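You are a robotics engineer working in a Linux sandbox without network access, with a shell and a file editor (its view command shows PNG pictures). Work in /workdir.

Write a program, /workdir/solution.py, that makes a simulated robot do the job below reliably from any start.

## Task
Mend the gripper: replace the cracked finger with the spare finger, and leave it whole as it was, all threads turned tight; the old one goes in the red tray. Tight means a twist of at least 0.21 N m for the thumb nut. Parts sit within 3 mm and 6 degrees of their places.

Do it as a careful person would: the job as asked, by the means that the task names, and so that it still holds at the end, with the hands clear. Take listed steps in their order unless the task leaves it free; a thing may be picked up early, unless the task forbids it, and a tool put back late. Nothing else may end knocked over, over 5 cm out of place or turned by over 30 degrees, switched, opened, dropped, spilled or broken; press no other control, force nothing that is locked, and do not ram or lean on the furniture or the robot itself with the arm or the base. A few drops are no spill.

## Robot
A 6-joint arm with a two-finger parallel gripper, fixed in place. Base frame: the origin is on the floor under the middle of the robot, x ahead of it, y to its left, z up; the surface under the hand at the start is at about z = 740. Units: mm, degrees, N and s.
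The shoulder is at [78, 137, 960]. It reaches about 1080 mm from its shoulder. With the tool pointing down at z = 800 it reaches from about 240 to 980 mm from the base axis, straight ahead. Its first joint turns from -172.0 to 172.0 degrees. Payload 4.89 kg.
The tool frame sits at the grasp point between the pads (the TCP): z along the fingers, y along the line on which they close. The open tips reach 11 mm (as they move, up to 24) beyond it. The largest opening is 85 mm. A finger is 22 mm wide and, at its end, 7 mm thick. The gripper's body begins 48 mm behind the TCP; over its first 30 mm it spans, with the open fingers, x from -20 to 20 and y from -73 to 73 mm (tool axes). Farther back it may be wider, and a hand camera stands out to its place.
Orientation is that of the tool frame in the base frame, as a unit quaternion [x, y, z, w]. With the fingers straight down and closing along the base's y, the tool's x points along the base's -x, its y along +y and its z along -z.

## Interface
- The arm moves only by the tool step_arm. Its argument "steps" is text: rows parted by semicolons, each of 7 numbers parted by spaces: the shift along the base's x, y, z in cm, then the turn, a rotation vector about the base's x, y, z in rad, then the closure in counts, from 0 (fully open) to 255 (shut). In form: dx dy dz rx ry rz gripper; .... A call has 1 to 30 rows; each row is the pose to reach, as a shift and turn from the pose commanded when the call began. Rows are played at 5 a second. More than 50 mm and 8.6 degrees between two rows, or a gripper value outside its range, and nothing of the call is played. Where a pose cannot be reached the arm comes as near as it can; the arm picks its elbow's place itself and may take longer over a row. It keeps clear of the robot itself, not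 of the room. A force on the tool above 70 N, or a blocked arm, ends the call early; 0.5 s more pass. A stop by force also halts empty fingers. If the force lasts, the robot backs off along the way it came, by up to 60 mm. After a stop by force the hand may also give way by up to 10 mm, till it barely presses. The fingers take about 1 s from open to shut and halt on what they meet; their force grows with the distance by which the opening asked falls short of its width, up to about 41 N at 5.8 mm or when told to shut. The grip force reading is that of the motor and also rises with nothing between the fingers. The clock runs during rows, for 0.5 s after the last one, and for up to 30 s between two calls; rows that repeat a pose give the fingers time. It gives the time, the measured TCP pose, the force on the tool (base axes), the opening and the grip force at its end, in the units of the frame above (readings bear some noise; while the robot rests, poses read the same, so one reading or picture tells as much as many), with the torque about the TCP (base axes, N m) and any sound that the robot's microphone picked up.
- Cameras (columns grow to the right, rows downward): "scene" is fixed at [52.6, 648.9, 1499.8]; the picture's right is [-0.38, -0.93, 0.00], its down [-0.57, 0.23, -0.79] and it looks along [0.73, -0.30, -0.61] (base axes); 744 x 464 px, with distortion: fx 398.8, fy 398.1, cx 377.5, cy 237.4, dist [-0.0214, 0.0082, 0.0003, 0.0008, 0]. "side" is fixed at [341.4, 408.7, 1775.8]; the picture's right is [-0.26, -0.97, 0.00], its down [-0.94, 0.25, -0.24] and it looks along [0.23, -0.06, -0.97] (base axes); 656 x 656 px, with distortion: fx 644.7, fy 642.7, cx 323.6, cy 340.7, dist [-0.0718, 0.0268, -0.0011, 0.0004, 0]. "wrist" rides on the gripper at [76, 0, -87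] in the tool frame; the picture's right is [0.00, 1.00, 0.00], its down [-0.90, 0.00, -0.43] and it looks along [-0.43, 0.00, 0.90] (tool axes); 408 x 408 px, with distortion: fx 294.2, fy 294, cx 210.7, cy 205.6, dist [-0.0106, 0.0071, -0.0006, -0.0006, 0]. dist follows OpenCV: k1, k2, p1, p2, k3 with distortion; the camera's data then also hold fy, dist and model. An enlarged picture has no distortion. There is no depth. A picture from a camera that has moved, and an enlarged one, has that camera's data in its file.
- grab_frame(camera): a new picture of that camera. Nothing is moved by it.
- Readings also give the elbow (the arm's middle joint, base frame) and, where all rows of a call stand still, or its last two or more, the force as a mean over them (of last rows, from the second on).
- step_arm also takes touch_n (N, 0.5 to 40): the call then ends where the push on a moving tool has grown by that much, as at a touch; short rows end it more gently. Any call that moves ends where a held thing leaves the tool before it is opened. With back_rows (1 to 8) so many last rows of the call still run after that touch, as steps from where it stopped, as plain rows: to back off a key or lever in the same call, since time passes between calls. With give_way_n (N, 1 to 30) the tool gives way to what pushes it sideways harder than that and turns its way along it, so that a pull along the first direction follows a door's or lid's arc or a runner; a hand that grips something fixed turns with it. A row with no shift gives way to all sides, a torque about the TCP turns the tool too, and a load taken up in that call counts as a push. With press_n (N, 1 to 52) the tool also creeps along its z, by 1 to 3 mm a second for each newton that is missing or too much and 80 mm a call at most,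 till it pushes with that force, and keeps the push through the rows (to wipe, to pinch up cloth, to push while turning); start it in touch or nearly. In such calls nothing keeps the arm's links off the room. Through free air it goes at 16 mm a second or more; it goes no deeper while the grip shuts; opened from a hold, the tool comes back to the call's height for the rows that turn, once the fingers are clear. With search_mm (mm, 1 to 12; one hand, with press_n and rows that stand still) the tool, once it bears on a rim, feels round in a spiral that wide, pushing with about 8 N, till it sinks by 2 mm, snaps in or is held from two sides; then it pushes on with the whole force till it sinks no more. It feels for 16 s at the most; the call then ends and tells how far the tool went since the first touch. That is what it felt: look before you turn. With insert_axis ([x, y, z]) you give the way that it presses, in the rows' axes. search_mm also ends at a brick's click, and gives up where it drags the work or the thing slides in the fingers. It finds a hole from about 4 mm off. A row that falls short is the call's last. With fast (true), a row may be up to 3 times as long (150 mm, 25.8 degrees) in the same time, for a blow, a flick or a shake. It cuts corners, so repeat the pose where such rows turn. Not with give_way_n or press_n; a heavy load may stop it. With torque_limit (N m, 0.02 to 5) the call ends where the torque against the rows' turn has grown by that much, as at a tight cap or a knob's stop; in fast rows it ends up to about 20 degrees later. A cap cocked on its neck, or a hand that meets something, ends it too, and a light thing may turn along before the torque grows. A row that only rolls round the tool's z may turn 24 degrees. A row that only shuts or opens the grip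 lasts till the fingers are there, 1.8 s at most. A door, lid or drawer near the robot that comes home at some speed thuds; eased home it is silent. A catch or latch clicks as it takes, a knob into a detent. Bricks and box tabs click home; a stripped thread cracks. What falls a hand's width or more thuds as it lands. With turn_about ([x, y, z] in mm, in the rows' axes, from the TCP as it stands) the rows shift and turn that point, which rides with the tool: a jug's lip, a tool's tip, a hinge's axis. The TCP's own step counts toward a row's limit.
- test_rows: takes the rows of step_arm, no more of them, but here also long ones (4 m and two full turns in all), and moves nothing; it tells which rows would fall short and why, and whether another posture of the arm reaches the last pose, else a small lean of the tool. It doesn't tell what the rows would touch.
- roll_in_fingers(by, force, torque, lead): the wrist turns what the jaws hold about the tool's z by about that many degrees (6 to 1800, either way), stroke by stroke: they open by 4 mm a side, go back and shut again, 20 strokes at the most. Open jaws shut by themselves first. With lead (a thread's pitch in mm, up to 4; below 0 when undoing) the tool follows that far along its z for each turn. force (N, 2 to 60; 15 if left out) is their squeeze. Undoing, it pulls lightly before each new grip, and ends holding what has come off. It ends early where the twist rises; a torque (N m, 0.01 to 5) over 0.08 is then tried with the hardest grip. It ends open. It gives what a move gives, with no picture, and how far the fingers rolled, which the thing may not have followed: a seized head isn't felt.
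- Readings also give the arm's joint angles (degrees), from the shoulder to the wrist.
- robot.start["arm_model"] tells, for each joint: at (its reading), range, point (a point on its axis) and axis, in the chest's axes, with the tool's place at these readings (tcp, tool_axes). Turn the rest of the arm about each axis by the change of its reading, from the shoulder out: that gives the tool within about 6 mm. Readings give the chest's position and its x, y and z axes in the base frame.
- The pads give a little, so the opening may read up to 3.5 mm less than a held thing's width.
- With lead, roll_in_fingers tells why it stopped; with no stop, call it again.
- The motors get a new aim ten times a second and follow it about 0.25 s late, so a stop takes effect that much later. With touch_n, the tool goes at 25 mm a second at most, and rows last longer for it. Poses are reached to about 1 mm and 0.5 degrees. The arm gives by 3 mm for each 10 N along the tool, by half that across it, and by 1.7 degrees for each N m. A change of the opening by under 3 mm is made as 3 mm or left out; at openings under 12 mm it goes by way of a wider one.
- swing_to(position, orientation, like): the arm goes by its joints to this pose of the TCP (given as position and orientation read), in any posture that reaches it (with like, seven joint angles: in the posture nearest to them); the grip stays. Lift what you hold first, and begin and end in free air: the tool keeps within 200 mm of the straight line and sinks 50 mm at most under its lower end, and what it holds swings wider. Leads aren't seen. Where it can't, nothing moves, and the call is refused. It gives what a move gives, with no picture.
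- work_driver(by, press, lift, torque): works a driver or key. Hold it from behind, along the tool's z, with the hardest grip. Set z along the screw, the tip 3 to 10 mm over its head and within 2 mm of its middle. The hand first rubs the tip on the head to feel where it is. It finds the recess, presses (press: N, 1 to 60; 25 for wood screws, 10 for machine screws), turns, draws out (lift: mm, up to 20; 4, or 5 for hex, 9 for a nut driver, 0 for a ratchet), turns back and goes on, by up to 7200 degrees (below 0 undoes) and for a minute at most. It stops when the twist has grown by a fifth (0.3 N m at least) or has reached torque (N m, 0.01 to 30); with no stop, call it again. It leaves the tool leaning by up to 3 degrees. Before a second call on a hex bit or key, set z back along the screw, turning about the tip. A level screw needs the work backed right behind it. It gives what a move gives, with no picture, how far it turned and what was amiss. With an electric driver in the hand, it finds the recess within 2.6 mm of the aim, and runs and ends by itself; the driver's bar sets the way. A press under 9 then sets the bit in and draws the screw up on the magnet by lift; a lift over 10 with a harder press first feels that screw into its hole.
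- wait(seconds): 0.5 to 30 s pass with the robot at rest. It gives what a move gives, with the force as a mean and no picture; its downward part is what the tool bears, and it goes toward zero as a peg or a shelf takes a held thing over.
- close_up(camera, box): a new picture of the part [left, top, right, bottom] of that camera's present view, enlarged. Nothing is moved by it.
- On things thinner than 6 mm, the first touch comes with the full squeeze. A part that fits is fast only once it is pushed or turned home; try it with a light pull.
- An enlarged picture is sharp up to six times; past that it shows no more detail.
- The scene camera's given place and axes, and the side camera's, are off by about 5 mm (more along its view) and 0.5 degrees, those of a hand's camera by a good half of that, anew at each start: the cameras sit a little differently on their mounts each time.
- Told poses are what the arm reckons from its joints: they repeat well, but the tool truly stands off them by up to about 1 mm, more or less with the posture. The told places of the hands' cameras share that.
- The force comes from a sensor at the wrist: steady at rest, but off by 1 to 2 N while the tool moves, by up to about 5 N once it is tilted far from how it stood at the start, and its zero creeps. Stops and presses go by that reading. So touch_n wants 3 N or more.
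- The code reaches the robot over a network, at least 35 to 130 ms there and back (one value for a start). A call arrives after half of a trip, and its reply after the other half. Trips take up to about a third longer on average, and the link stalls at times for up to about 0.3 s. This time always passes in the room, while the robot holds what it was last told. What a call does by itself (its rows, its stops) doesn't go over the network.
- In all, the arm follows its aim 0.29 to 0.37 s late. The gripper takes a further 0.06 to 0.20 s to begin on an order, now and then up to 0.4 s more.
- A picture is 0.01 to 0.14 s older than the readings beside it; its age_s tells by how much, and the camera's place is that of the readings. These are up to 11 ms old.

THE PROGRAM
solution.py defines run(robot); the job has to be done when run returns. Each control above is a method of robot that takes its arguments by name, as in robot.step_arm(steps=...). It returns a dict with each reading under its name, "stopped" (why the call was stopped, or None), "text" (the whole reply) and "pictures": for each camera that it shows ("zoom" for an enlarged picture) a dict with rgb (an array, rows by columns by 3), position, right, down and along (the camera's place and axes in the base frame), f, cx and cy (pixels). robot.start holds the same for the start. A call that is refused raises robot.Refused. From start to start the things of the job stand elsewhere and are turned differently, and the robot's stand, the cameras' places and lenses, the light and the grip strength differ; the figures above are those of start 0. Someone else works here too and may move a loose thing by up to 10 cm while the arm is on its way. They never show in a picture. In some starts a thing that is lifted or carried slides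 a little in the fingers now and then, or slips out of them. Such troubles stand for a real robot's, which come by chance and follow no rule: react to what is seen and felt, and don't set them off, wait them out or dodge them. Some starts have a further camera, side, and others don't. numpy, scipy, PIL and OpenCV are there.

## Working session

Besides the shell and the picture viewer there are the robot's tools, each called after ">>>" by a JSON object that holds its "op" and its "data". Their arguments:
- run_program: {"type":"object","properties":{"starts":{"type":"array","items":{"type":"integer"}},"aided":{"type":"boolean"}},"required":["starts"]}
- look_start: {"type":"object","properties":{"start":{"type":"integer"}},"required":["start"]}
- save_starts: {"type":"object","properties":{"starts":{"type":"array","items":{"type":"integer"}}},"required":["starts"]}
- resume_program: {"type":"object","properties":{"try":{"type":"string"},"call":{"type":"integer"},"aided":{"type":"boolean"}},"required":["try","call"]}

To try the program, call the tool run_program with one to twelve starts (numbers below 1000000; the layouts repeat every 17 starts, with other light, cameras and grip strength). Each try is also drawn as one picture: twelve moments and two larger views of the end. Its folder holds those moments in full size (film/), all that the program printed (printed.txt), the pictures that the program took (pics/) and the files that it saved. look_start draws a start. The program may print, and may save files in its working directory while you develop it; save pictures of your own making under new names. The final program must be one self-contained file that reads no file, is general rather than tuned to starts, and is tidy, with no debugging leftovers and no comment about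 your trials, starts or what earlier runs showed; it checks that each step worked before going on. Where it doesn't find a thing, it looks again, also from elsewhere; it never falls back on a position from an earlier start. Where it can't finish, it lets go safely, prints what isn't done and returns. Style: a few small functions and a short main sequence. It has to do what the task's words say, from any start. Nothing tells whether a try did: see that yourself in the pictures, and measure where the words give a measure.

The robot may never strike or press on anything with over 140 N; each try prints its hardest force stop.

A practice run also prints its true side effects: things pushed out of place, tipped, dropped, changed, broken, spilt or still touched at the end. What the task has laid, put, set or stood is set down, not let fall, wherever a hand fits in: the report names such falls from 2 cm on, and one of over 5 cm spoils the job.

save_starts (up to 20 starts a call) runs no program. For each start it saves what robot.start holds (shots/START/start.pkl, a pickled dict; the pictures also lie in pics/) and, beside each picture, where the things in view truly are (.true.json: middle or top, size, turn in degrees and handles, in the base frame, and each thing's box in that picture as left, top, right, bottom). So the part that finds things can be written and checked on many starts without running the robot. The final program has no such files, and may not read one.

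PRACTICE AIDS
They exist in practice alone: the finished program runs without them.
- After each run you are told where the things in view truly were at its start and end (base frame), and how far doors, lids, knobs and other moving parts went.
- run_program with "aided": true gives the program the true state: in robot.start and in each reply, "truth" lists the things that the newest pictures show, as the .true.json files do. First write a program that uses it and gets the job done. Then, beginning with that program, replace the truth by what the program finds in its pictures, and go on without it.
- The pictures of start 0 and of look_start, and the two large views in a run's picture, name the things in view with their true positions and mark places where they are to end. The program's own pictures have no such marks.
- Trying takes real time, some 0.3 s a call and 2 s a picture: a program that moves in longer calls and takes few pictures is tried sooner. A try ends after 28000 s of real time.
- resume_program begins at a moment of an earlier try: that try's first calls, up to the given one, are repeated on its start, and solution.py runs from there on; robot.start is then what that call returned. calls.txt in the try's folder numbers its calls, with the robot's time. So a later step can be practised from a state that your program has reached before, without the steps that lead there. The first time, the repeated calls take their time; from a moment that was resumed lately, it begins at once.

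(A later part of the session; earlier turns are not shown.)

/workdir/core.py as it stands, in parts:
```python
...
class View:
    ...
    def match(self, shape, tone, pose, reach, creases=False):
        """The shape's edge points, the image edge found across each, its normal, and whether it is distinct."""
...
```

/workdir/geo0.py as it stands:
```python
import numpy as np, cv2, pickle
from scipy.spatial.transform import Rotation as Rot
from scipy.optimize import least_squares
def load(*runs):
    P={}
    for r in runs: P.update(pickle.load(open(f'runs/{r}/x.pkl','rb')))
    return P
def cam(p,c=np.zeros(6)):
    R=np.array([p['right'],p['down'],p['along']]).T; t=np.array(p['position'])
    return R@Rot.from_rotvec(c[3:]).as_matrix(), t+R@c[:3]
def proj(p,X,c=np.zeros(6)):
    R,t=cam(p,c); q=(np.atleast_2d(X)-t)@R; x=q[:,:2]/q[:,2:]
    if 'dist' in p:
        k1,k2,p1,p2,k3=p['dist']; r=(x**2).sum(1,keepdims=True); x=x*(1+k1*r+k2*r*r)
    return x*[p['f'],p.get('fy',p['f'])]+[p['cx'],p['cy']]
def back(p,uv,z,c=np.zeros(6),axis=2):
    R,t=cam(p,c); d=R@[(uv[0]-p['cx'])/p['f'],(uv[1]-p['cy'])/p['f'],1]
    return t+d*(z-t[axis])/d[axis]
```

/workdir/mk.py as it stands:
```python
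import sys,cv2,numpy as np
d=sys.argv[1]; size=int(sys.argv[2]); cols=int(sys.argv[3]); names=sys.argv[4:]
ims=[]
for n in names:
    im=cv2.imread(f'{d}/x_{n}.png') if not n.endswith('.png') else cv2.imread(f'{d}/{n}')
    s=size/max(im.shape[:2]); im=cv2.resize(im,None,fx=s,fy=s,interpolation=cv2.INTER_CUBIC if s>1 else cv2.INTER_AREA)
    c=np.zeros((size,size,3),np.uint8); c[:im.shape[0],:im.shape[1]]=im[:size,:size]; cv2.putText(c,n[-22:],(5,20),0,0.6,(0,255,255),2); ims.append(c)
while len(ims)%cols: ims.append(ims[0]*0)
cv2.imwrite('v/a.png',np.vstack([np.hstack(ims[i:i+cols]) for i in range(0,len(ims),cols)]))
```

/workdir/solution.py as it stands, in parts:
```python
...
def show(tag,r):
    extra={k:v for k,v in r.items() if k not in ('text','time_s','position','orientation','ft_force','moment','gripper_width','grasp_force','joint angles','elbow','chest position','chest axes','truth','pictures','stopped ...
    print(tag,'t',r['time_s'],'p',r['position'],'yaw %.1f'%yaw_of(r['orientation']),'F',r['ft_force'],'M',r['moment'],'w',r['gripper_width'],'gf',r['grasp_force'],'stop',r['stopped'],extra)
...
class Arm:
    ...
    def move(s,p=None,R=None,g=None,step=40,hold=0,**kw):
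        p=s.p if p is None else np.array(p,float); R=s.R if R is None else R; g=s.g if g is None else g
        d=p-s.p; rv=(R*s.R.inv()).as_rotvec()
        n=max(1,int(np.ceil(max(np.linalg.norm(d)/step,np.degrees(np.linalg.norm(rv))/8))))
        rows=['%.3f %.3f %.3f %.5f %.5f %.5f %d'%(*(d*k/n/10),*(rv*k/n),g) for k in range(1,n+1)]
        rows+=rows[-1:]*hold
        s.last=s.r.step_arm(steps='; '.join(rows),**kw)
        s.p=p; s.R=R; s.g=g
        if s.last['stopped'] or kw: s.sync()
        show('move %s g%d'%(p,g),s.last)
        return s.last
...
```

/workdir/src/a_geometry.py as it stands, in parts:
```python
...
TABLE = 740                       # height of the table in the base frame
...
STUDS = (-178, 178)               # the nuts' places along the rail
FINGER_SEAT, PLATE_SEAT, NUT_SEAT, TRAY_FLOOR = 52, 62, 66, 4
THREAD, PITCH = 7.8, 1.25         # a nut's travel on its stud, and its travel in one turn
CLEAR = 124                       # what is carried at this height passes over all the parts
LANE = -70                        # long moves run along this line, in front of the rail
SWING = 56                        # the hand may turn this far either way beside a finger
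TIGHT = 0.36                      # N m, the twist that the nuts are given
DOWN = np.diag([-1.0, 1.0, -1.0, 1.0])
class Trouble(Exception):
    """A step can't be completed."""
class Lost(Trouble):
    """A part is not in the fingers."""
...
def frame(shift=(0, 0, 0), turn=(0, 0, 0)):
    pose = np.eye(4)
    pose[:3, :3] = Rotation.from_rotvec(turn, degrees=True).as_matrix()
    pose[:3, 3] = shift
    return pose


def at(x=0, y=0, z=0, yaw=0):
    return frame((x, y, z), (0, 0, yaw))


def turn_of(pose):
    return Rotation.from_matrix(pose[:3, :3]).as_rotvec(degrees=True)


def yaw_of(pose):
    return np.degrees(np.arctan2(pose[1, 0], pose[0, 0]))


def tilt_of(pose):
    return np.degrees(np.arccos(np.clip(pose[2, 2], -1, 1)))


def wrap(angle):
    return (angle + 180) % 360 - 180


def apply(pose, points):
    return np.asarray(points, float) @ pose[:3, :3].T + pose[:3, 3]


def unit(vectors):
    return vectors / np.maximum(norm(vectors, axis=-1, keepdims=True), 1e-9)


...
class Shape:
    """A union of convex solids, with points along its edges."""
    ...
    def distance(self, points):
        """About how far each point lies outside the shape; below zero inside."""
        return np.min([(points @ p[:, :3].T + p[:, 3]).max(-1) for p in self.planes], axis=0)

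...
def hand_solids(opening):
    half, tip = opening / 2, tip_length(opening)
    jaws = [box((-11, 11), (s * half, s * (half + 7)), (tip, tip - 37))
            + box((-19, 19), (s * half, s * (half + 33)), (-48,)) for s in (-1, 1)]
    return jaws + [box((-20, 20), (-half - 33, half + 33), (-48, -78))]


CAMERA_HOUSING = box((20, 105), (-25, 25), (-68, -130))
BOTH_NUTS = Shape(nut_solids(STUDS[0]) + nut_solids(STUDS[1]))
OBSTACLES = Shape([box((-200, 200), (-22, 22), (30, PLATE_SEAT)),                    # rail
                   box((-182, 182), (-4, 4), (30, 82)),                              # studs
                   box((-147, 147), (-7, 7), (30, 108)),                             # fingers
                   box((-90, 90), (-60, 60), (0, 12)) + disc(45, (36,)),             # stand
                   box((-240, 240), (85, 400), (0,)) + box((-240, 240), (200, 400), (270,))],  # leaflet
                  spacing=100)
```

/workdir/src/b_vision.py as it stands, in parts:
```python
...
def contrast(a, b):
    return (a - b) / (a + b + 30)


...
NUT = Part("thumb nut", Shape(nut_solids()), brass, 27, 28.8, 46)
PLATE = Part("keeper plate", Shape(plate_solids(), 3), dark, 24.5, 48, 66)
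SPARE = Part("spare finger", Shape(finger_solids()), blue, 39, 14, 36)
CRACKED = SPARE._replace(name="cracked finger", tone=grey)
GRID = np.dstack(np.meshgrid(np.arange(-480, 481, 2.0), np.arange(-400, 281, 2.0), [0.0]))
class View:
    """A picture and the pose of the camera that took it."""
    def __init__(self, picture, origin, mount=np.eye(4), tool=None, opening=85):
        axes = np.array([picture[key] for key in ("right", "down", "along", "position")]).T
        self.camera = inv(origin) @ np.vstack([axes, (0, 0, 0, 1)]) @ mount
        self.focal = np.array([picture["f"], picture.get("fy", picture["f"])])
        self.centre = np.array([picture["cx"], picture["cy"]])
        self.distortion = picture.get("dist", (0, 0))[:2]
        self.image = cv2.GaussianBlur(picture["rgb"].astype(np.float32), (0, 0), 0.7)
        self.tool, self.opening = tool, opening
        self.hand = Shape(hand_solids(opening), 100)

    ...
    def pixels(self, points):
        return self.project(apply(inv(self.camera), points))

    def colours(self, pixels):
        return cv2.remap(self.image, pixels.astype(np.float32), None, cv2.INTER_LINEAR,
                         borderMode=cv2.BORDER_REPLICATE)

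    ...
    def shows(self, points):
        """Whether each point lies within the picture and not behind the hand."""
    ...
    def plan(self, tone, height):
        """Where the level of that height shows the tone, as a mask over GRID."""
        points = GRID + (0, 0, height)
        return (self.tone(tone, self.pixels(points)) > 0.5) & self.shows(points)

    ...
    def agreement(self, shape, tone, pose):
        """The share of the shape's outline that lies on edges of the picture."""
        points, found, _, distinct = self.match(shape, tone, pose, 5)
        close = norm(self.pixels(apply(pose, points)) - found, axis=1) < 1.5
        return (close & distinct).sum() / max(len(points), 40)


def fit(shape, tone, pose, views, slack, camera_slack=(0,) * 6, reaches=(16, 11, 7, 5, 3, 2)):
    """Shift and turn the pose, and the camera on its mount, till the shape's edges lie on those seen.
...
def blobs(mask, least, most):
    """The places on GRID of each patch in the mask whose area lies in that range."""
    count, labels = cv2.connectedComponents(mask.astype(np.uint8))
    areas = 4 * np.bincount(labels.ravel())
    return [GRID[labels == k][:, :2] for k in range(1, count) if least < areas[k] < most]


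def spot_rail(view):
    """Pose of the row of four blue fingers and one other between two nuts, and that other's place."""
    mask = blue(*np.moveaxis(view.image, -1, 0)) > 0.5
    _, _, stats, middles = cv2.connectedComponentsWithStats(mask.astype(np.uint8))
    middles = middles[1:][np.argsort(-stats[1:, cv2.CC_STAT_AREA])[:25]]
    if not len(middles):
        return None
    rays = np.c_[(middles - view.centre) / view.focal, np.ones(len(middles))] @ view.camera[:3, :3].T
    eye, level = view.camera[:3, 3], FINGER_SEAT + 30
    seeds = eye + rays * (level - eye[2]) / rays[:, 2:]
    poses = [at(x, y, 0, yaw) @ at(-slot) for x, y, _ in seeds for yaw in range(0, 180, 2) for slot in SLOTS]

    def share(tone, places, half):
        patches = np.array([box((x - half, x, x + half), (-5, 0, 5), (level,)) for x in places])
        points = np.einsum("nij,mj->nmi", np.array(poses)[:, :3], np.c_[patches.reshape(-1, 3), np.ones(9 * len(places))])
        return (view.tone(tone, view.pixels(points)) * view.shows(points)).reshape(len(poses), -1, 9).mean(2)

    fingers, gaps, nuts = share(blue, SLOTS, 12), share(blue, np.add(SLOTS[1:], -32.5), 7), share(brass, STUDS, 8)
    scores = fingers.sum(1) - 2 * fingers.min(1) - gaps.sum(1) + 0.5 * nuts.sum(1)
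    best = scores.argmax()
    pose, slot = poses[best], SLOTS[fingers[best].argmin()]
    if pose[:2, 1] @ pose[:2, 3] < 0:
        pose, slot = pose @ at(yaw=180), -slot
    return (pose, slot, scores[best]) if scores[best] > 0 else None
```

```bash
cd /workdir; python - <<'E'
import re
s=open('src/a_geometry.py').read()
s=s.replace("(-22, 22), (30, PLATE_SEAT)),  ","(-22, 22), (0, PLATE_SEAT)),   ").replace("(-4, 4), (30, 82)), ","(-4, 4), (0, 82)),  ").replace("(-7, 7), (30, 108)), ","(-7, 7), (0, 108)),  ")
open('src/a_geometry.py','w').write(s)
s=open('src/b_vision.py').read()
s=s.replace('''    """Pose of the row of four blue fingers and one other between two nuts, and that other's place."""''','''    """How well a row of four blue fingers and one other between two nuts shows, its pose, and that other's place."""''')
s=s.replace('''    if not len(middles):
        return None''','''    if not len(middles):
        return 0, None, None''').replace("return (pose, slot, scores[best]) if scores[best] > 0 else None","return scores[best], pose, slot")
s=s.replace('''    if pose[:2, 1] @ pose[:2, 3] < 0:''','''    if pose[:2, 1] @ (pose[:2, 3] - robot_place[:2]) < 0:''').replace("def spot_rail(view):","def spot_rail(view, robot_place):")
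open('src/b_vision.py','w').write(s)
E
cat > src/c_hand.py <<'E'


# ---------------------------------------------------------------- moving

class Hand:
    """The robot's hand: where it is, how it moves and what its camera sees."""

    def __init__(self, robot):
        self.robot, self.reading = robot, robot.start
        self.origin, self.mount = at(z=TABLE), np.eye(4)
        self.shoulder = np.add(robot.start["chest position"], robot.start["arm_model"]["point"][0]) - (0, 0, TABLE)
        self.aim, self.opening = self.pose, 85

    @property
    def pose(self):
        turn = Rotation.from_quat(self.reading["orientation"]).as_rotvec(degrees=True)
        return inv(self.origin) @ frame(self.reading["position"], turn)

    @property
    def twist(self):
        return self.reading["moment"][2]

    def holds(self, part):
        return self.opening < part.width and abs(self.reading["gripper_width"] - part.width) < 3.5

    def work_in(self, pose):
        """Give all poses from now on in the frame of this one."""
        self.origin = self.origin @ pose
        self.aim, self.shoulder = inv(pose) @ self.aim, apply(inv(pose), self.shoulder)

    def posture(self, pose):
        """The arm's heading, the last joint's angle and the arm's stretch with the tool at that pose."""
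        wrist = apply(pose, (0, 0, -242)) - self.shoulder
        heading = np.degrees(np.arctan2(wrist[1], wrist[0]) - np.arcsin(127 / max(norm(wrist[:2]), 127)))
        side = at(yaw=heading)[:3, 1]
        stretch = norm(wrist - 127 * side - 100 * unit(np.cross(pose[:3, 2], side)))
        return heading, wrap(heading - yaw_of(pose @ DOWN)), stretch

    def within_reach(self, pose):
        """The pose, leaning outward as far as the arm needs to get there."""
        pose = pose.copy()
        for _ in range(30):
            heading, _, stretch = self.posture(pose)
            if stretch < 806:
                break
            pose[:3, :3] = frame(turn=-at(yaw=heading)[:3, 1])[:3, :3] @ pose[:3, :3]
        return pose

    def path(self, start, end, step, turn_step):
        """Even steps from start to end, turning the way that the last joint allows."""
        (heading0, roll0, _), (heading1, roll1, _) = self.posture(start), self.posture(end)
        spin = wrap(heading1 - heading0) - (roll1 - roll0)
        lean, shift = turn_of(at(yaw=-spin) @ end @ inv(start)), end[:3, 3] - start[:3, 3]
        if norm(shift[:2]) + norm(lean) > 0.05 or abs(shift[2]) > 2 or tilt_of(start @ DOWN) > 1:
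            turn_step = min(turn_step, 8)
        count = int(max(norm(shift) / step, (abs(spin) + norm(lean)) / turn_step)) + 1
        poses = [at(yaw=spin * k / count) @ frame(turn=lean * k / count) @ start for k in range(1, count + 1)]
        for k, pose in enumerate(poses, 1):
            pose[:3, 3] = start[:3, 3] + shift * k / count
        return poses

    def row(self, pose, opening):
        axes = self.origin[:3, :3]
        shift = axes @ (pose[:3, 3] - self.aim[:3, 3]) / 10
        turn = np.radians(axes @ turn_of(pose @ inv(self.aim)))
        return " ".join(f"{value:.5f}" for value in (*shift, *turn)) + f" {np.clip((86 - opening) / 0.337, 0, 255):.0f}"

    def move(self, *stops, step=36, turn_step=23, **limits):
        """Go through the stops, each a pose or an opening. Returns False if something ended the move early."""
        rows, pose, opening = [], self.aim, self.opening
        for stop in stops:
            if np.ndim(stop):
                rows += [(between, opening) for between in self.path(pose, stop, step, turn_step)]
            else:
                rows.append((pose, stop))
            pose, opening = rows[-1]
        while rows:
            call = []
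            while rows and len(call) < 30 and norm(turn_of(rows[0][0] @ inv(self.aim))) < 155:
                call.append(rows.pop(0))
            self.reading = self.robot.step_arm(steps="; ".join(self.row(*row) for row in call), **limits)
            self.aim, self.opening = call[-1]
            if self.reading["stopped"]:
                self.aim = self.pose
                return False
        return True

    def align(self, goal):
        """Go to the goal in free air, and take out what the arm misses it by."""
        for _ in range(2):
            self.aim = self.pose
            self.move(goal, goal, step=15, turn_step=5)
            miss = inv(goal) @ self.pose
            if norm(miss[:3, 3]) < 0.3 and norm(turn_of(miss)) < 0.15:
                break

    def travel(self, goal, depth=25):
        """Go to the goal above the parts and in front of the leaflet; depth is how far things reach under the TCP."""
        def raised(pose, most_y=np.inf):
            return at(0, min(most_y - pose[1, 3], 0), max(CLEAR + depth - pose[2, 3], 0)) @ pose

        stops = [raised(self.aim)]
        if abs(goal[0, 3] - self.aim[0, 3]) > 60:
            stops += [raised(self.aim, LANE), raised(goal, LANE)]
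        return self.move(*map(self.within_reach, stops + [raised(goal), goal, goal]))

    def look(self, point=None, radius=None):
        """The wrist camera's view, enlarged to that radius round the point if one is given."""
        if point is None:
            picture = self.robot.grab_frame(camera="wrist")["pictures"]["wrist"]
        else:
            lens = self.robot.start["pictures"]["wrist"]
            local = apply(inv(self.pose @ self.camera_on_tool()), point)
            size = lens["rgb"].shape[0]
            half = int(np.clip(lens["f"] * radius / local[2], size / 12, size / 2))
            middle = np.array([lens["cx"], lens["cy"]]) + lens["f"] * local[:2] / local[2]
            column, row = (int(value) for value in np.clip(middle, half, size - half))
            picture = self.robot.close_up(camera="wrist", box=[column - half, row - half, column + half, row + half])
            picture = picture["pictures"]["zoom"]
        return View(picture, self.origin, self.mount, self.pose, self.reading["gripper_width"])

    def camera_on_tool(self):
        start = self.robot.start
        tool = frame(start["position"], Rotation.from_quat(start["orientation"]).as_rotvec(degrees=True))
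        return inv(tool) @ View(start["pictures"]["wrist"], np.eye(4)).camera
E
cat > src/d_job.py <<'E'


# ---------------------------------------------------------------- finding the way round the bench

def above(pose, height):
    """The tool pointing down at that height over a pose, closing along its y."""
    return pose @ at(z=height) @ DOWN


def find_rail(hand):
    """Find the rail, work in its frame from now on, and return the cracked finger's place along it."""
    def swing(place, yaw):
        start, end = (complex(*(point[:2] - hand.shoulder[:2])) for point in (hand.aim[:3, 3], place))
        arc = [start * (end / start) ** share for share in np.linspace(0, 1, 2 + int(3 * abs(np.angle(end / start))))]
        stops = [at(*(hand.shoulder[:2] + (z.real, z.imag)), 350, np.angle(z, deg=True)) @ DOWN for z in arc[1:-1]]
        hand.move(at(z=max(350 - hand.aim[2, 3], 0)) @ hand.aim, *stops,
                  *[hand.within_reach(at(*place[:2], 350, yaw) @ DOWN)] * 2)

    views = [View(picture, hand.origin) for picture in hand.robot.start["pictures"].values()]
    for bearing in (0, 40, -40, 80, -80, 120, -120, None):
        score, rail, slot = max((spot_rail(view, hand.shoulder) for view in views), key=lambda found: found[0])
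        for _ in range(2):
            if score > 2.8:
                swing(apply(rail, (0, -50, 0)), yaw_of(rail) + 90)
                view = hand.look()
                score, rail, slot = spot_rail(view, hand.shoulder)
                if score > 4.1:
                    hand.work_in(rail)
                    return slot
        if bearing is not None:
            swing(apply(at(yaw=bearing), (560, 0, 0)), bearing)
            views = [hand.look(), View(hand.robot.grab_frame(camera="scene")["pictures"]["scene"], hand.origin)]
    raise Trouble("the gripper's rail was not found")


def calibrate(hand):
    """Look at both nuts from several sides to fix the rail's frame and the camera's seat on the hand."""
    views, rail, mount = [hand.look()], np.eye(4), np.eye(4)
    rail, _ = fit(BOTH_NUTS, brass, at(z=NUT_SEAT), views, (5, 5, 0, 0, 0, 2), reaches=(10, 7, 5, 3))
    for stud, yaw, height in ((1, 90, 140), (1, 0, 85), (1, 180, 85), (0, 180, 85), (0, 0, 85), (0, 90, 140)):
        nut = rail @ at(STUDS[stud], yaw=yaw)
        hand.travel(above(nut, height))
        views.append(hand.look(apply(nut, (0, 0, 12)), 55))
        rail, mount = fit(BOTH_NUTS, brass, rail, views, (4, 4, 0, 0, 0, 1), (2, 2, 2, 0.3, 0.3, 0.3))
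    for view in views:
        view.camera = view.camera @ mount
    if np.median([view.agreement(BOTH_NUTS, brass, rail) for view in views]) < 0.6:
        raise Trouble("the thumb nuts could not be measured")
    hand.mount = mount
    hand.work_in(rail @ at(z=-NUT_SEAT))


def survey(hand, x, y):
    """A wide view of the table round that place, with the hand on the side of the rail's middle."""
    yaw = 90 if abs(x) < 100 else 180 * (x > 0)
    hand.travel(at(x, min(y, 50), 270, yaw) @ at(-30) @ DOWN)
    return hand.look()


def bare_table(view):
    """The mask over GRID of where the view shows nothing but the table."""
    front = GRID[view.shows(GRID) & (GRID[..., 1] < LANE)]
    r0, g0, b0 = np.median(view.colours(view.pixels(front[None, ::7]))[0], axis=0)

    def table(r, g, b):
        tint = np.hypot(contrast(r, g) - contrast(r0, g0), contrast(g, b) - contrast(g0, b0))
        return (tint < 0.05) & (abs(contrast(g, g0)) < 0.22)

    return cv2.medianBlur(view.plan(table, 0).astype(np.uint8), 5) > 0


def parking_places(hand):
    """Free places on the table for the plate and the two nuts."""
    bare = np.any([bare_table(survey(hand, x, -200)) for x in (-160, 0, 160)], axis=0) & (GRID[..., 1] < LANE)
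    places = []
    for size, wish in (((450, 100), (0, -250)), ((80, 80), (-100, -120)), ((80, 80), (100, -120))):
        kernel = np.ones((size[1] // 2, size[0] // 2), np.uint8)
        free = GRID[cv2.erode(bare.astype(np.uint8), kernel, borderValue=0) > 0]
        if not len(free):
            raise Trouble("there is no room on the table to put the parts down")
        places.append(free[norm(free[:, :2] - wish, axis=1).argmin()])
        bare &= (abs(GRID - places[-1])[..., :2] > np.divide(size, 2) - 15).any(-1)
    return places


def vantages(near):
    """Places from which to search the table, the nearest first."""
    places = [(x, y) for x in (-270, 0, 270) for y in (0, -220)]
    return [near[:2]] + sorted(places, key=lambda place: norm(place - near[:2]))


def hand_points(opening):
    return Shape(hand_solids(opening) + [CAMERA_HOUSING], 12).points


def handiest(hand, part, pose, spins=(0, 180)):
    """The part's pose, turned by whichever spin gives the hand most room and its wrist least turn."""
    points = hand_points(part.opening)

    def ease(turned):
        tool = above(turned, part.hold)
        roll = abs(hand.posture(tool)[1])
        return min(OBSTACLES.distance(apply(tool, points)).min(), 15) - roll / 100 - 100 * (roll > 168)

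    return max((pose @ at(yaw=spin) for spin in spins), key=ease)


def on_rail(hand, x, z):
    """A seat on the rail, facing the way that leaves the wrist most freedom."""
    return min((at(x, 0, z, yaw) for yaw in (0, 180)), key=lambda pose: abs(hand.posture(above(pose, 30))[1]))


def tray_place(hand):
    """Where the cracked finger can stand in the red tray, clear of the tray's rim and with room for the hand."""
    for x, y in vantages(np.array([-230, 0])):
        patches = blobs(survey(hand, x, y).plan(red, 20), 6000, 20000)
        if patches:
            break
    else:
        raise Trouble("the red tray was not found")
    rim = cv2.convexHull(max(patches, key=len).astype(np.float32))
    tool_points = np.vstack([hand_points(CRACKED.opening), apply(inv(above(at(), CRACKED.hold)), CRACKED.shape.points[::8])])

    def ease(pose):
        upright = above(pose, CRACKED.hold)
        tool = hand.within_reach(at(z=40) @ upright)
        room = OBSTACLES.distance(apply(at(z=-40) @ tool, tool_points)).min()
        roll = abs(hand.posture(tool)[1])
        return (min(room, 14) + min(margins[tuple(pose[:2, 3])] - 28, 18) - tilt_of(tool @ DOWN) / 2
                - roll / 100 - 100 * (roll > 165))

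    spots = GRID[::3, ::3, :2].reshape(-1, 2)
    margins = {tuple(spot): cv2.pointPolygonTest(rim, tuple(spot), True) for spot in spots}
    least = min(max(margins.values()) - 1, 32)
    return max((at(*spot, TRAY_FLOOR, yaw) for spot, margin in margins.items() if margin > least
                for yaw in range(0, 360, 30)), key=ease)


def measure(hand, part, guesses, slack=(6, 6, 2, 0, 0, 10)):
    """Look closely at where the part should be. Returns its pose, or None if it isn't there."""
    view = hand.look() if part is PLATE else hand.look(apply(guesses[0], (0, 0, part.hold / 2)), 55)
    return best_fit(part, guesses, view, slack)


def search(hand, part, near):
    """Look all over the table for a loose part."""
    for x, y in vantages(near):
        view = survey(hand, x, y)
        loose = (OBSTACLES.distance(GRID + (0, 0, 30)) > 0) & view.plan(part.tone, part.hold / 2)
        least, most = (8000, 30000) if part is PLATE else (350, 3500)
        for patch in sorted(blobs(loose, least, most), key=lambda patch: norm(patch.mean(0) - near[:2])):
            middle, (length, width), yaw = cv2.minAreaRect(patch.astype(np.float32))
            yaws = (0, 30, -30, 60, -60, 90) if part.shape is SPARE.shape else (0,)
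            pose = measure(hand, part, [at(*middle, 2, yaw + 90 * (width > length) + turn) for turn in yaws])
            if pose is not None:
                return pose
    raise Trouble(f"the {part.name} was not found")


# ---------------------------------------------------------------- handling the parts

def grasp(hand, part, pose):
    """Come down over the part at that pose and close on it."""
    tool = above(pose, part.hold)
    hand.align(at(z=55 if part is not NUT else 28) @ tool)
    if not hand.move(tool, step=5, touch_n=8):
        hand.move(at(z=30) @ hand.aim)
        raise Lost(f"something is in the way of the {part.name}")
    hand.move(part.width - 10, tool)
    if not hand.holds(part):
        raise Lost(f"the {part.name} could not be gripped")


def pick(hand, part, pose, attempt):
    """Find a loose part, at that pose or elsewhere, and grip it."""
    spins = np.add((0, 180), 60 * attempt) if part is NUT else (0, 180)
    for _ in range(3):
        pose = handiest(hand, part, pose, spins)
        hand.move(part.opening)
        hand.travel(above(pose, 100))
        seen = measure(hand, part, [pose])
        if seen is not None:
            return grasp(hand, part, seen)
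        pose = search(hand, part, pose[:3, 3])
    raise Lost(f"the {part.name} could not be measured")


def in_hand(hand, part):
    """The pose of the held part in the tool's frame."""
    nominal = inv(above(at(), part.hold))
    guesses = [hand.pose @ frame((0, 0, slide), (0, pitch, 0)) @ nominal
               for pitch in (0, -12, 12, -28, 28) for slide in (0, 7, 14)]
    pose = measure(hand, part, guesses, (5, 0.6, 5, 0.5, 8, 0.5)) if hand.holds(part) else None
    if pose is None:
        raise Lost(f"the {part.name} is not in the fingers")
    return inv(hand.pose) @ pose


def carry(hand, part, goal):
    """Bring the held part over the goal, and return how it lies in the hand there."""
    held = inv(above(at(), part.hold))
    for _ in range(4):
        depth = apply(held, part.shape.points)[:, 2].max()
        arrived = hand.travel(at(z=CLEAR - goal[2, 3]) @ goal @ inv(held), depth)
        held = in_hand(hand, part)
        if arrived:
            return held
    raise Trouble(f"the way of the {part.name} is blocked")


def set_down(hand, part, goal, hover, force=5):
    """Carry the held part to the goal, feeling the way for the last stretch. Returns whether it got there."""
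    held = carry(hand, part, goal)
    for offset in ((0, 0), (0, 0), (1, 0), (-1, 0), (0, 1), (0, -1)):
        hand.move(at(z=hover + 8) @ hand.within_reach(goal @ inv(held)), step=20)
        held = in_hand(hand, part)
        tool = hand.within_reach(goal @ at(*offset) @ inv(held))
        hand.align(at(z=hover) @ tool)
        hand.move(at(z=-6) @ tool, step=2.5, touch_n=force)
        held = in_hand(hand, part)
        if apply(hand.pose @ held, part.shape.points)[:, 2].min() < goal[2, 3] + 2.5:
            return
    raise Trouble(f"the {part.name} does not go into its place")


def release(hand, part):
    hand.move(part.opening, hand.aim, at(z=45) @ hand.aim, step=15)


def move_part(hand, part, take, goal, hover=10, force=5):
    """Take a part and set it down at the goal, fetching it anew if it gets lost on the way."""
    for attempt in range(1, 5):
        try:
            take()
            return set_down(hand, part, goal, hover, force)
        except Lost as lost:
            print("LOST", lost)
            raise


# ---------------------------------------------------------------- the threads

def regrip(hand, axis, angle):
    """Let go of the nut, turn the hand to that angle about its axis and grip again."""
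    here = yaw_of(inv(axis) @ hand.aim @ DOWN)
    return 40, above(axis @ at(yaw=here), 0), *[above(axis @ at(yaw=angle), 0)] * 2, NUT.width - 10


def unscrew(hand, seat):
    """Turn the nut off its stud and end up holding it."""
    hand.move(40)
    hand.travel(above(seat, 85))
    nut = measure(hand, NUT, [seat], (1, 1, 0, 0, 0, 0))
    if nut is None:
        raise Trouble("a thumb nut is not on its stud")
    grasp(hand, NUT, nut)
    for stroke in range(32):
        axis = nut @ at(z=NUT.hold + min(stroke * PITCH * 2 * SWING / 360, THREAD))
        end = above(axis @ at(yaw=SWING), PITCH * 2 * SWING / 360)
        if not hand.move(*regrip(hand, axis, -SWING), end, at(z=3) @ end):
            continue
        if hand.pose[2, 3] > end[2, 3] + 2 and hand.move(at(z=15) @ end, step=4, touch_n=8) and hand.holds(NUT):
            return
        hand.move(end)
    raise Trouble("a thumb nut does not come off")


def screw_on(hand, seat):
    """Run the held nut, which rests on the stud's tip, down its thread and tighten it."""
    place = hand.pose[:3, 3]
    nut = at(*place[:2], seat[2, 3], yaw_of(seat))
    hand.move(above(at(*place, yaw_of(seat) - SWING), -1), turn_step=8)
    for stroke in range(32):
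        axis = nut @ at(z=NUT.hold + max(THREAD - stroke * PITCH * 2 * SWING / 360, 0))
        hand.move(*regrip(hand, axis, SWING))
        if not hand.move(above(axis @ at(yaw=-SWING), -1), turn_step=23 if stroke < 15 else 8, torque_limit=0.12):
            if hand.twist > 0.08:
                break
    for _ in range(80):
        if hand.twist > TIGHT:
            return
        if yaw_of(inv(axis) @ hand.aim @ DOWN) < 4 - SWING:
            hand.move(*regrip(hand, axis, SWING))
        hand.move(*[hand.aim @ at(yaw=4)] * 2)
    raise Trouble("a thumb nut does not come tight")


def run(robot):
    hand = Hand(robot)
    slot = find_rail(hand)
    calibrate(hand)
    plate_place, *nut_places = parking_places(hand)
    seats = [on_rail(hand, x, NUT_SEAT) for x in STUDS]
    nut_rests = [at(*place, yaw_of(seat)) for place, seat in zip(nut_places, seats)]
    plate_seat, finger_seat = on_rail(hand, 0, PLATE_SEAT), on_rail(hand, slot, FINGER_SEAT)
    plate_rest = at(*plate_place, yaw_of(plate_seat))
    for seat, rest in zip(seats, nut_rests):
        move_part(hand, NUT, lambda: unscrew(hand, seat), rest)
        release(hand, NUT)
    hand.move(PLATE.opening)
    hand.travel(above(plate_seat, 90))
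    move_part(hand, PLATE, lambda: grasp(hand, PLATE, plate_seat), plate_rest)
    release(hand, PLATE)
    tray = tray_place(hand)
    hand.move(CRACKED.opening)
    hand.travel(above(finger_seat, 100))
    move_part(hand, CRACKED, lambda: grasp(hand, CRACKED, finger_seat), tray)
    release(hand, CRACKED)
    spare = search(hand, SPARE, np.array([270, 0, 0]))
    move_part(hand, SPARE, lambda: pick(hand, SPARE, spare, 0), finger_seat, 16, 8)
    release(hand, SPARE)
    move_part(hand, PLATE, lambda: pick(hand, PLATE, plate_rest, 0), plate_seat, 52, 10)
    release(hand, PLATE)
    for seat, rest in zip(seats, nut_rests):
        move_part(hand, NUT, lambda: pick(hand, NUT, rest, 0), seat @ at(z=THREAD), 13)
        screw_on(hand, seat)
        hand.move(40, hand.aim, at(z=45) @ hand.aim, step=15)
    hand.travel(above(at(0, -150, 0, 90), 300))
E
cat > src/z_dev.py <<'E'


# ---- development logger (not part of the final program)
import pickle as _pk, time as _tm, traceback as _tb, sys as _sys
np.set_printoptions(precision=2, suppress=True, linewidth=220)
_LOG = open('log.txt', 'w'); _VIEWS = []; _T0 = _tm.time(); _H = [None]
def _log(*a):
    print(*a, file=_LOG); _LOG.flush()
def _p(T):
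    return 'None' if T is None else '[%.2f %.2f %.2f | yaw %.2f zx %.2f zy %.2f]' % (*T[:3, 3], yaw_of(T), np.degrees(np.arcsin(T[0, 2])), np.degrees(np.arcsin(T[1, 2])))
def _who(n=2):
    f = _sys._getframe(n); names = []
    while f and len(names) < 3:
        if not f.f_code.co_name.startswith(('_', '<')): names.append(f.f_code.co_name)
        f = f.f_back
    return '/'.join(reversed(names))
class _Robot:
    def __init__(s, r): s.r = r; s.n = 0; s.start = r.start; s.Refused = r.Refused; s.truth = None
    def __getattr__(s, k):
        def _call(**kw):
            s.n += 1
            r = getattr(s.r, k)(**kw); h = _H[0]
            if k == 'step_arm':
                T = inv(h.origin) @ frame(r['position'], Rotation.from_quat(r['orientation']).as_rotvec(degrees=True))
                extra = [l for l in r['text'].split('\n') if any(w in l for w in ('sound', 'heard', 'short', 'thud', 'click'))]
                _log('%d t%.0f %s r%d %s %s F%s M%s w%.1f g%.0f %s %s' % (s.n, r['time_s'], _who(), kw['steps'].count(';') + 1, {a: b for a, b in kw.items() if a != 'steps'} or '', _p(T @ DOWN), r['ft_force'], r['moment'], r['gripper_width'], r['grasp_force'], 'STOP ' + str(r['stopped']) if r['stopped'] else '', extra or ''))
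            elif 'pictures' in r:
                t = r.get('truth'); s.truth = t['things'] if isinstance(t, dict) else t
                pic = list(r['pictures'].values())[0]
                _VIEWS.append(dict(n=s.n, who=_who(), pic={a: b for a, b in pic.items() if a != 'rgb'}, origin=h.origin, mount=h.mount, tool=h.pose, width=h.reading['gripper_width'], truth=s.truth))
                cv2.imwrite('x_%03d.png' % s.n, pic['rgb'][:, :, ::-1])
                _log('%d %s %s' % (s.n, k, _who()))
            return r
        return _call
_init = Hand.__init__
def _hand_init(s, robot):
    _H[0] = s; _init(s, robot)
Hand.__init__ = _hand_init
def _truth(name, near):
    h = _H[0]; out = []
    for t in h.robot.truth or []:
        if t['name'] == name:
            c = apply(inv(h.origin), t['centre']); out.append((norm(c - near), 'truth centre %s yaw %.0f tilt %s z %s' % (c, wrap(t['yaw'] - yaw_of(h.origin)), t['tilt'], np.subtract(t['foot_top_z'], TABLE))))
    return min(out)[1] if out else ''
_best_fit = best_fit
def best_fit(part, guesses, view, slack, *a, **k):
    t = _tm.time(); pose = _best_fit(part, guesses, view, slack, *a, **k)
    _VIEWS[-1].setdefault('fits', []).append(dict(part=part.name, guesses=guesses, slack=slack, pose=pose))
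    _log('    fit %s %s agree %.2f (%.1fs) %s' % (part.name, _p(pose), view.agreement(part.shape, part.tone, guesses[0] if pose is None else pose), _tm.time() - t, _truth(part.name, guesses[0][:3, 3])))
    return pose
def _traced(name):
    f = globals()[name]
    def _g(*a, **k):
        _log('>> %s %s real %.0f' % (name, [x.name if hasattr(x, 'name') else _p(x) if np.shape(x) == (4, 4) else '' for x in a[1:]], _tm.time() - _T0))
        r = f(*a, **k)
        _log('<< %s %s' % (name, _p(r @ DOWN if name == 'in_hand' else r) if isinstance(r, np.ndarray) and r.shape == (4, 4) else r))
        if name == 'calibrate': _log('   origin', _p(_H[0].origin), 'mount', _H[0].mount[:3, 3], turn_of(_H[0].mount))
        return r
    globals()[name] = _g
for _n in 'find_rail calibrate parking_places tray_place search grasp pick in_hand set_down unscrew screw_on'.split():
    if _n in globals(): _traced(_n)
_run = run
def run(robot):
    r = _Robot(robot)
    try: _run(r)
    except Exception: _log(_tb.format_exc()); print(_tb.format_exc()[-600:])
    finally:
        _pk.dump(_VIEWS, open('views.pkl', 'wb')); print('calls', r.n, 'sim', _H[0].reading['time_s'], 'real %.0f' % (_tm.time() - _T0))
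E
cat > build.sh <<'E'
#!/bin/sh
cd /workdir
cat src/a_geometry.py src/b_vision.py src/c_hand.py src/d_job.py > core.py
if [ "$1" = final ]; then cp core.py solution.py; else cat core.py src/z_dev.py > solution.py; fi
python -m py_compile solution.py && wc -l solution.py
E
chmod +x build.sh; ./build.sh; python - <<'E'
import pickle
s=pickle.load(open('/workdir/shots/0/start.pkl','rb')); print(s.keys(), s['chest position'], {k:v for k,v in s['pictures']['wrist'].items() if k!='rgb'})
E
```

```text
864 solution.py
dict_keys(['stopped', 'text', 'time_s', 'position', 'orientation', 'ft_force', 'moment', 'gripper_width', 'grasp_force', 'joint angles', 'elbow', 'chest position', 'chest axes', 'pictures', 'arm_model']) [-0.2, 0.0, 959.9] {'position': array([ 495.3,   70.3, 1203.6]), 'right': array([-2.3e-03,  1.0e+00, -2.0e-04]), 'down': array([0.9032, 0.0022, 0.4292]), 'along': array([ 4.292e-01,  8.000e-04, -9.032e-01]), 'f': 294.2, 'cx': 210.7, 'cy': 205.6, 'fy': 294.0, 'dist': array([-0.0106,  0.0071, -0.0006, -0.0006,  0.    ]), 'model': 'radial', 'age_s': 0.091}
```

```bash
cd /workdir; cat > t2.py <<'E'
from core import *
from geo0 import load
import time
np.set_printoptions(precision=2,suppress=True)
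P=load('002_start0','003_start0','006_start0','007_start0')
mount=frame((-1.4,.25,-.7),(.07,.08,.03))
def V(n):
    p=P[n]; tool=frame(p['pose'][0],Rotation.from_quat(p['pose'][1]).as_rotvec(degrees=True))
    return View(p,np.eye(4),mount,tool,p['width'])
def _p(T): return 'None' if T is None else '[%.2f %.2f %.2f | yaw %.2f zx %.2f zy %.2f]' % (*T[:3, 3], yaw_of(T), np.degrees(np.arcsin(T[0, 2])), np.degrees(np.arcsin(T[1, 2])))
def draw(n,v,part,pose):
    im=cv2.resize(P[n]['rgb'][:,:,::-1],(816,816),interpolation=cv2.INTER_CUBIC)
    pts,found,_,ok=v.match(part.shape,part.tone,pose,3,True)
    for u in v.pixels(apply(pose,pts)): cv2.circle(im,tuple(((u*2+0.5)*8).astype(int)),8,(0,0,255),-1,cv2.LINE_AA,3)
    cv2.imwrite(f'v/x_{n}.png',im)
for n,part,hold in (('n4z',NUT,27),('n4',NUT,27),('p3',PLATE,26),('f2',CRACKED,50)):
    v=V(n); nominal=inv(at(z=hold)@DOWN); t=time.time()
    g=[v.tool@frame((0,0,s),(0,p,0))@nominal for p in (0,-12,12) for s in (0,7,14)]
    pose=best_fit(part,g,v,(5,.6,5,.5,8,.5)); 
    print(n,_p(None if pose is None else inv(v.tool)@pose@DOWN),v.agreement(part.shape,part.tone,g[0] if pose is None else pose),time.time()-t)
    draw(n,v,part,g[0] if pose is None else pose)
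for n,part,g in (('sp0',SPARE,at(592,40,742,-115)),('dz_zoom',SPARE,at(592,40,742,-115)),('pl_mid',PLATE,at(444,349,742,-91)),('bz_zoom',NUT,at(641,170,806))):
    v=V(n); t=time.time(); pose=best_fit(part,[g],v,(6,6,2,0,0,10)); print(n,_p(pose),v.agreement(part.shape,part.tone,g if pose is None else pose),time.time()-t); draw(n,v,part,g if pose is None else pose)
E
python t2.py; python mk.py v 500 4 n4z n4 p3 f2 sp0 dz_zoom pl_mid bz_zoom
```

```text
n4z [-1.37 0.56 27.64 | yaw 0.00 zx -1.02 zy -0.06] 0.8333333333333334 0.22988224029541016
n4 [-1.18 0.32 27.54 | yaw 0.00 zx -0.85 zy -0.06] 0.90625 0.02864551544189453
p3 [-0.76 0.10 26.41 | yaw -0.09 zx -0.10 zy -0.04] 0.855 0.1343989372253418
f2 [15.60 -0.60 51.32 | yaw 0.03 zx 10.87 zy 0.40] 0.6206896551724138 0.2389078140258789
sp0 [588.37 43.52 743.83 | yaw -124.94 zx 0.00 zy 0.00] 0.9666666666666667 0.027482032775878906Traceback (most recent call last):
  File "/workdir/t2.py", line 23, in <module>
    v=V(n); t=time.time(); pose=best_fit(part,[g],v,(6,6,2,0,0,10)); print(n,_p(pose),v.agreement(part.shape,part.tone,g if pose is None else pose),time.time()-t); draw(n,v,part,g if pose is None else pose)
  File "/workdir/t2.py", line 8, in V
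    p=P[n]; tool=frame(p['pose'][0],Rotation.from_quat(p['pose'][1]).as_rotvec(degrees=True))
                       ~^^^^^^^^
KeyError: 'pose'
```

View /workdir/v/a.png

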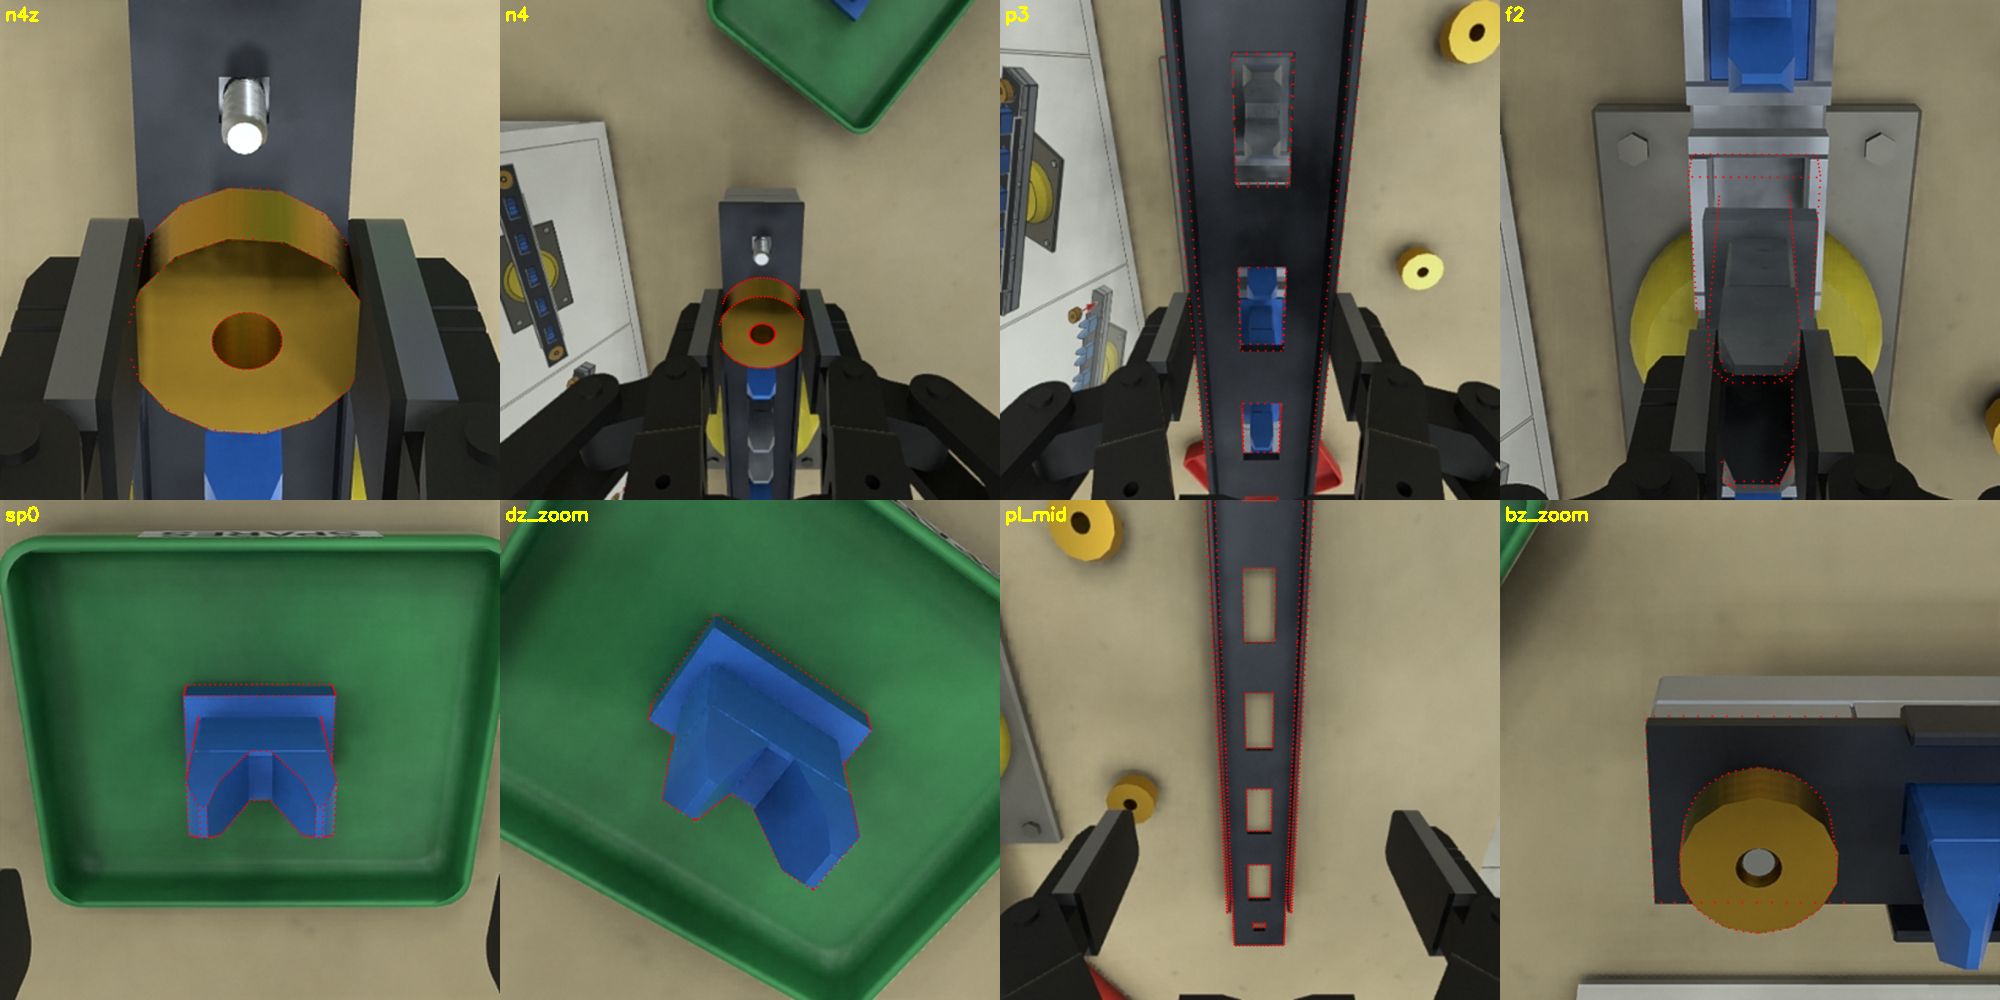

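>>> {"op": "run_program", "data": {"starts": [2], "aided": true}}

```text
start 2: the program ran to its end; ended at 369 s after 145 calls; force stops 0; side effects: keeper plate is still touched; picture: runs/011_start2/film.png
truly, at the start (base frame, mm): blue finger middle [640.0, 430.0, 820.0], turned -90.0 degrees; blue finger middle [640.0, 365.0, 820.0], turned -90.0 degrees; blue finger middle [640.0, 300.0, 820.0], turned -90.0 degrees; spare finger middle [538.0, 41.0, 772.0], turned -111.0 degrees; blue finger middle [640.0, 170.0, 820.0], turned -90.0 degrees; keeper plate middle [640.0, 300.0, 809.0], turned -90.0 degrees; thumb nut middle [640.0, 478.0, 815.0], turned -90.0 degrees; thumb nut middle [640.0, 122.0, 815.0], turned -90.0 degrees; cracked finger middle [640.0, 235.0, 820.0], turned -90.0 degrees; red tray top [672.0, 547.0, 744.0], turned -106.0 degrees; green tray middle [538.0, 41.0, 750.0], turned -111.0 degrees
truly, at the end (base frame, mm): blue finger middle [640.0, 430.0, 820.0], turned -90.0 degrees; blue finger middle [640.0, 365.0, 820.0], turned -90.0 degrees; blue finger middle [640.0, 300.0, 820.0], turned -90.0 degrees; spare finger middle [538.0, 41.0, 772.0], turned -111.0 degrees; blue finger middle [640.0, 170.0, 820.0], turned -90.0 degrees; keeper plate middle [389.0, 300.0, 870.0], turned -90.0 degrees; thumb nut middle [520.0, 400.0, 749.0], turned -68.0 degrees; thumb nut middle [520.0, 201.0, 749.0], turned -68.0 degrees; cracked finger middle [640.0, 235.0, 820.0], turned -90.0 degrees; red tray top [672.0, 547.0, 744.0], turned -106.0 degrees; green tray middle [538.0, 41.0, 750.0], turned -111.0 degrees; red tray middle [672.0, 547.0, 750.0], turned -106.0 degrees
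LOST the keeper plate is not in the fingers
t)
    ~~~~~~~~~^^^^^^^^^^^^^^^^^^^^^^^^^^^^^^^^^^^^^^^^^^^^^^^^^^^^^^^^^^^^^^^^^
  File "solution.py", line 713, in move_part
    return set_down(hand, part, goal, hover, force)
  File "solution.py", line 851, in _g
    r = f(*a, **k)
  File "solution.py", line 691, in set_down
    held = carry(hand, part, goal)
  File "solution.py", line 683, in carry
    held = in_hand(hand, part)
  File "solution.py", line 851, in _g
    r = f(*a, **k)
  File "solution.py", line 673, in in_hand
    raise Lost(f"the {part.name} is not in the fingers")
<run_path>.Lost: the keeper plate is not in the fingers

calls 145 sim 369.3 real 439
```

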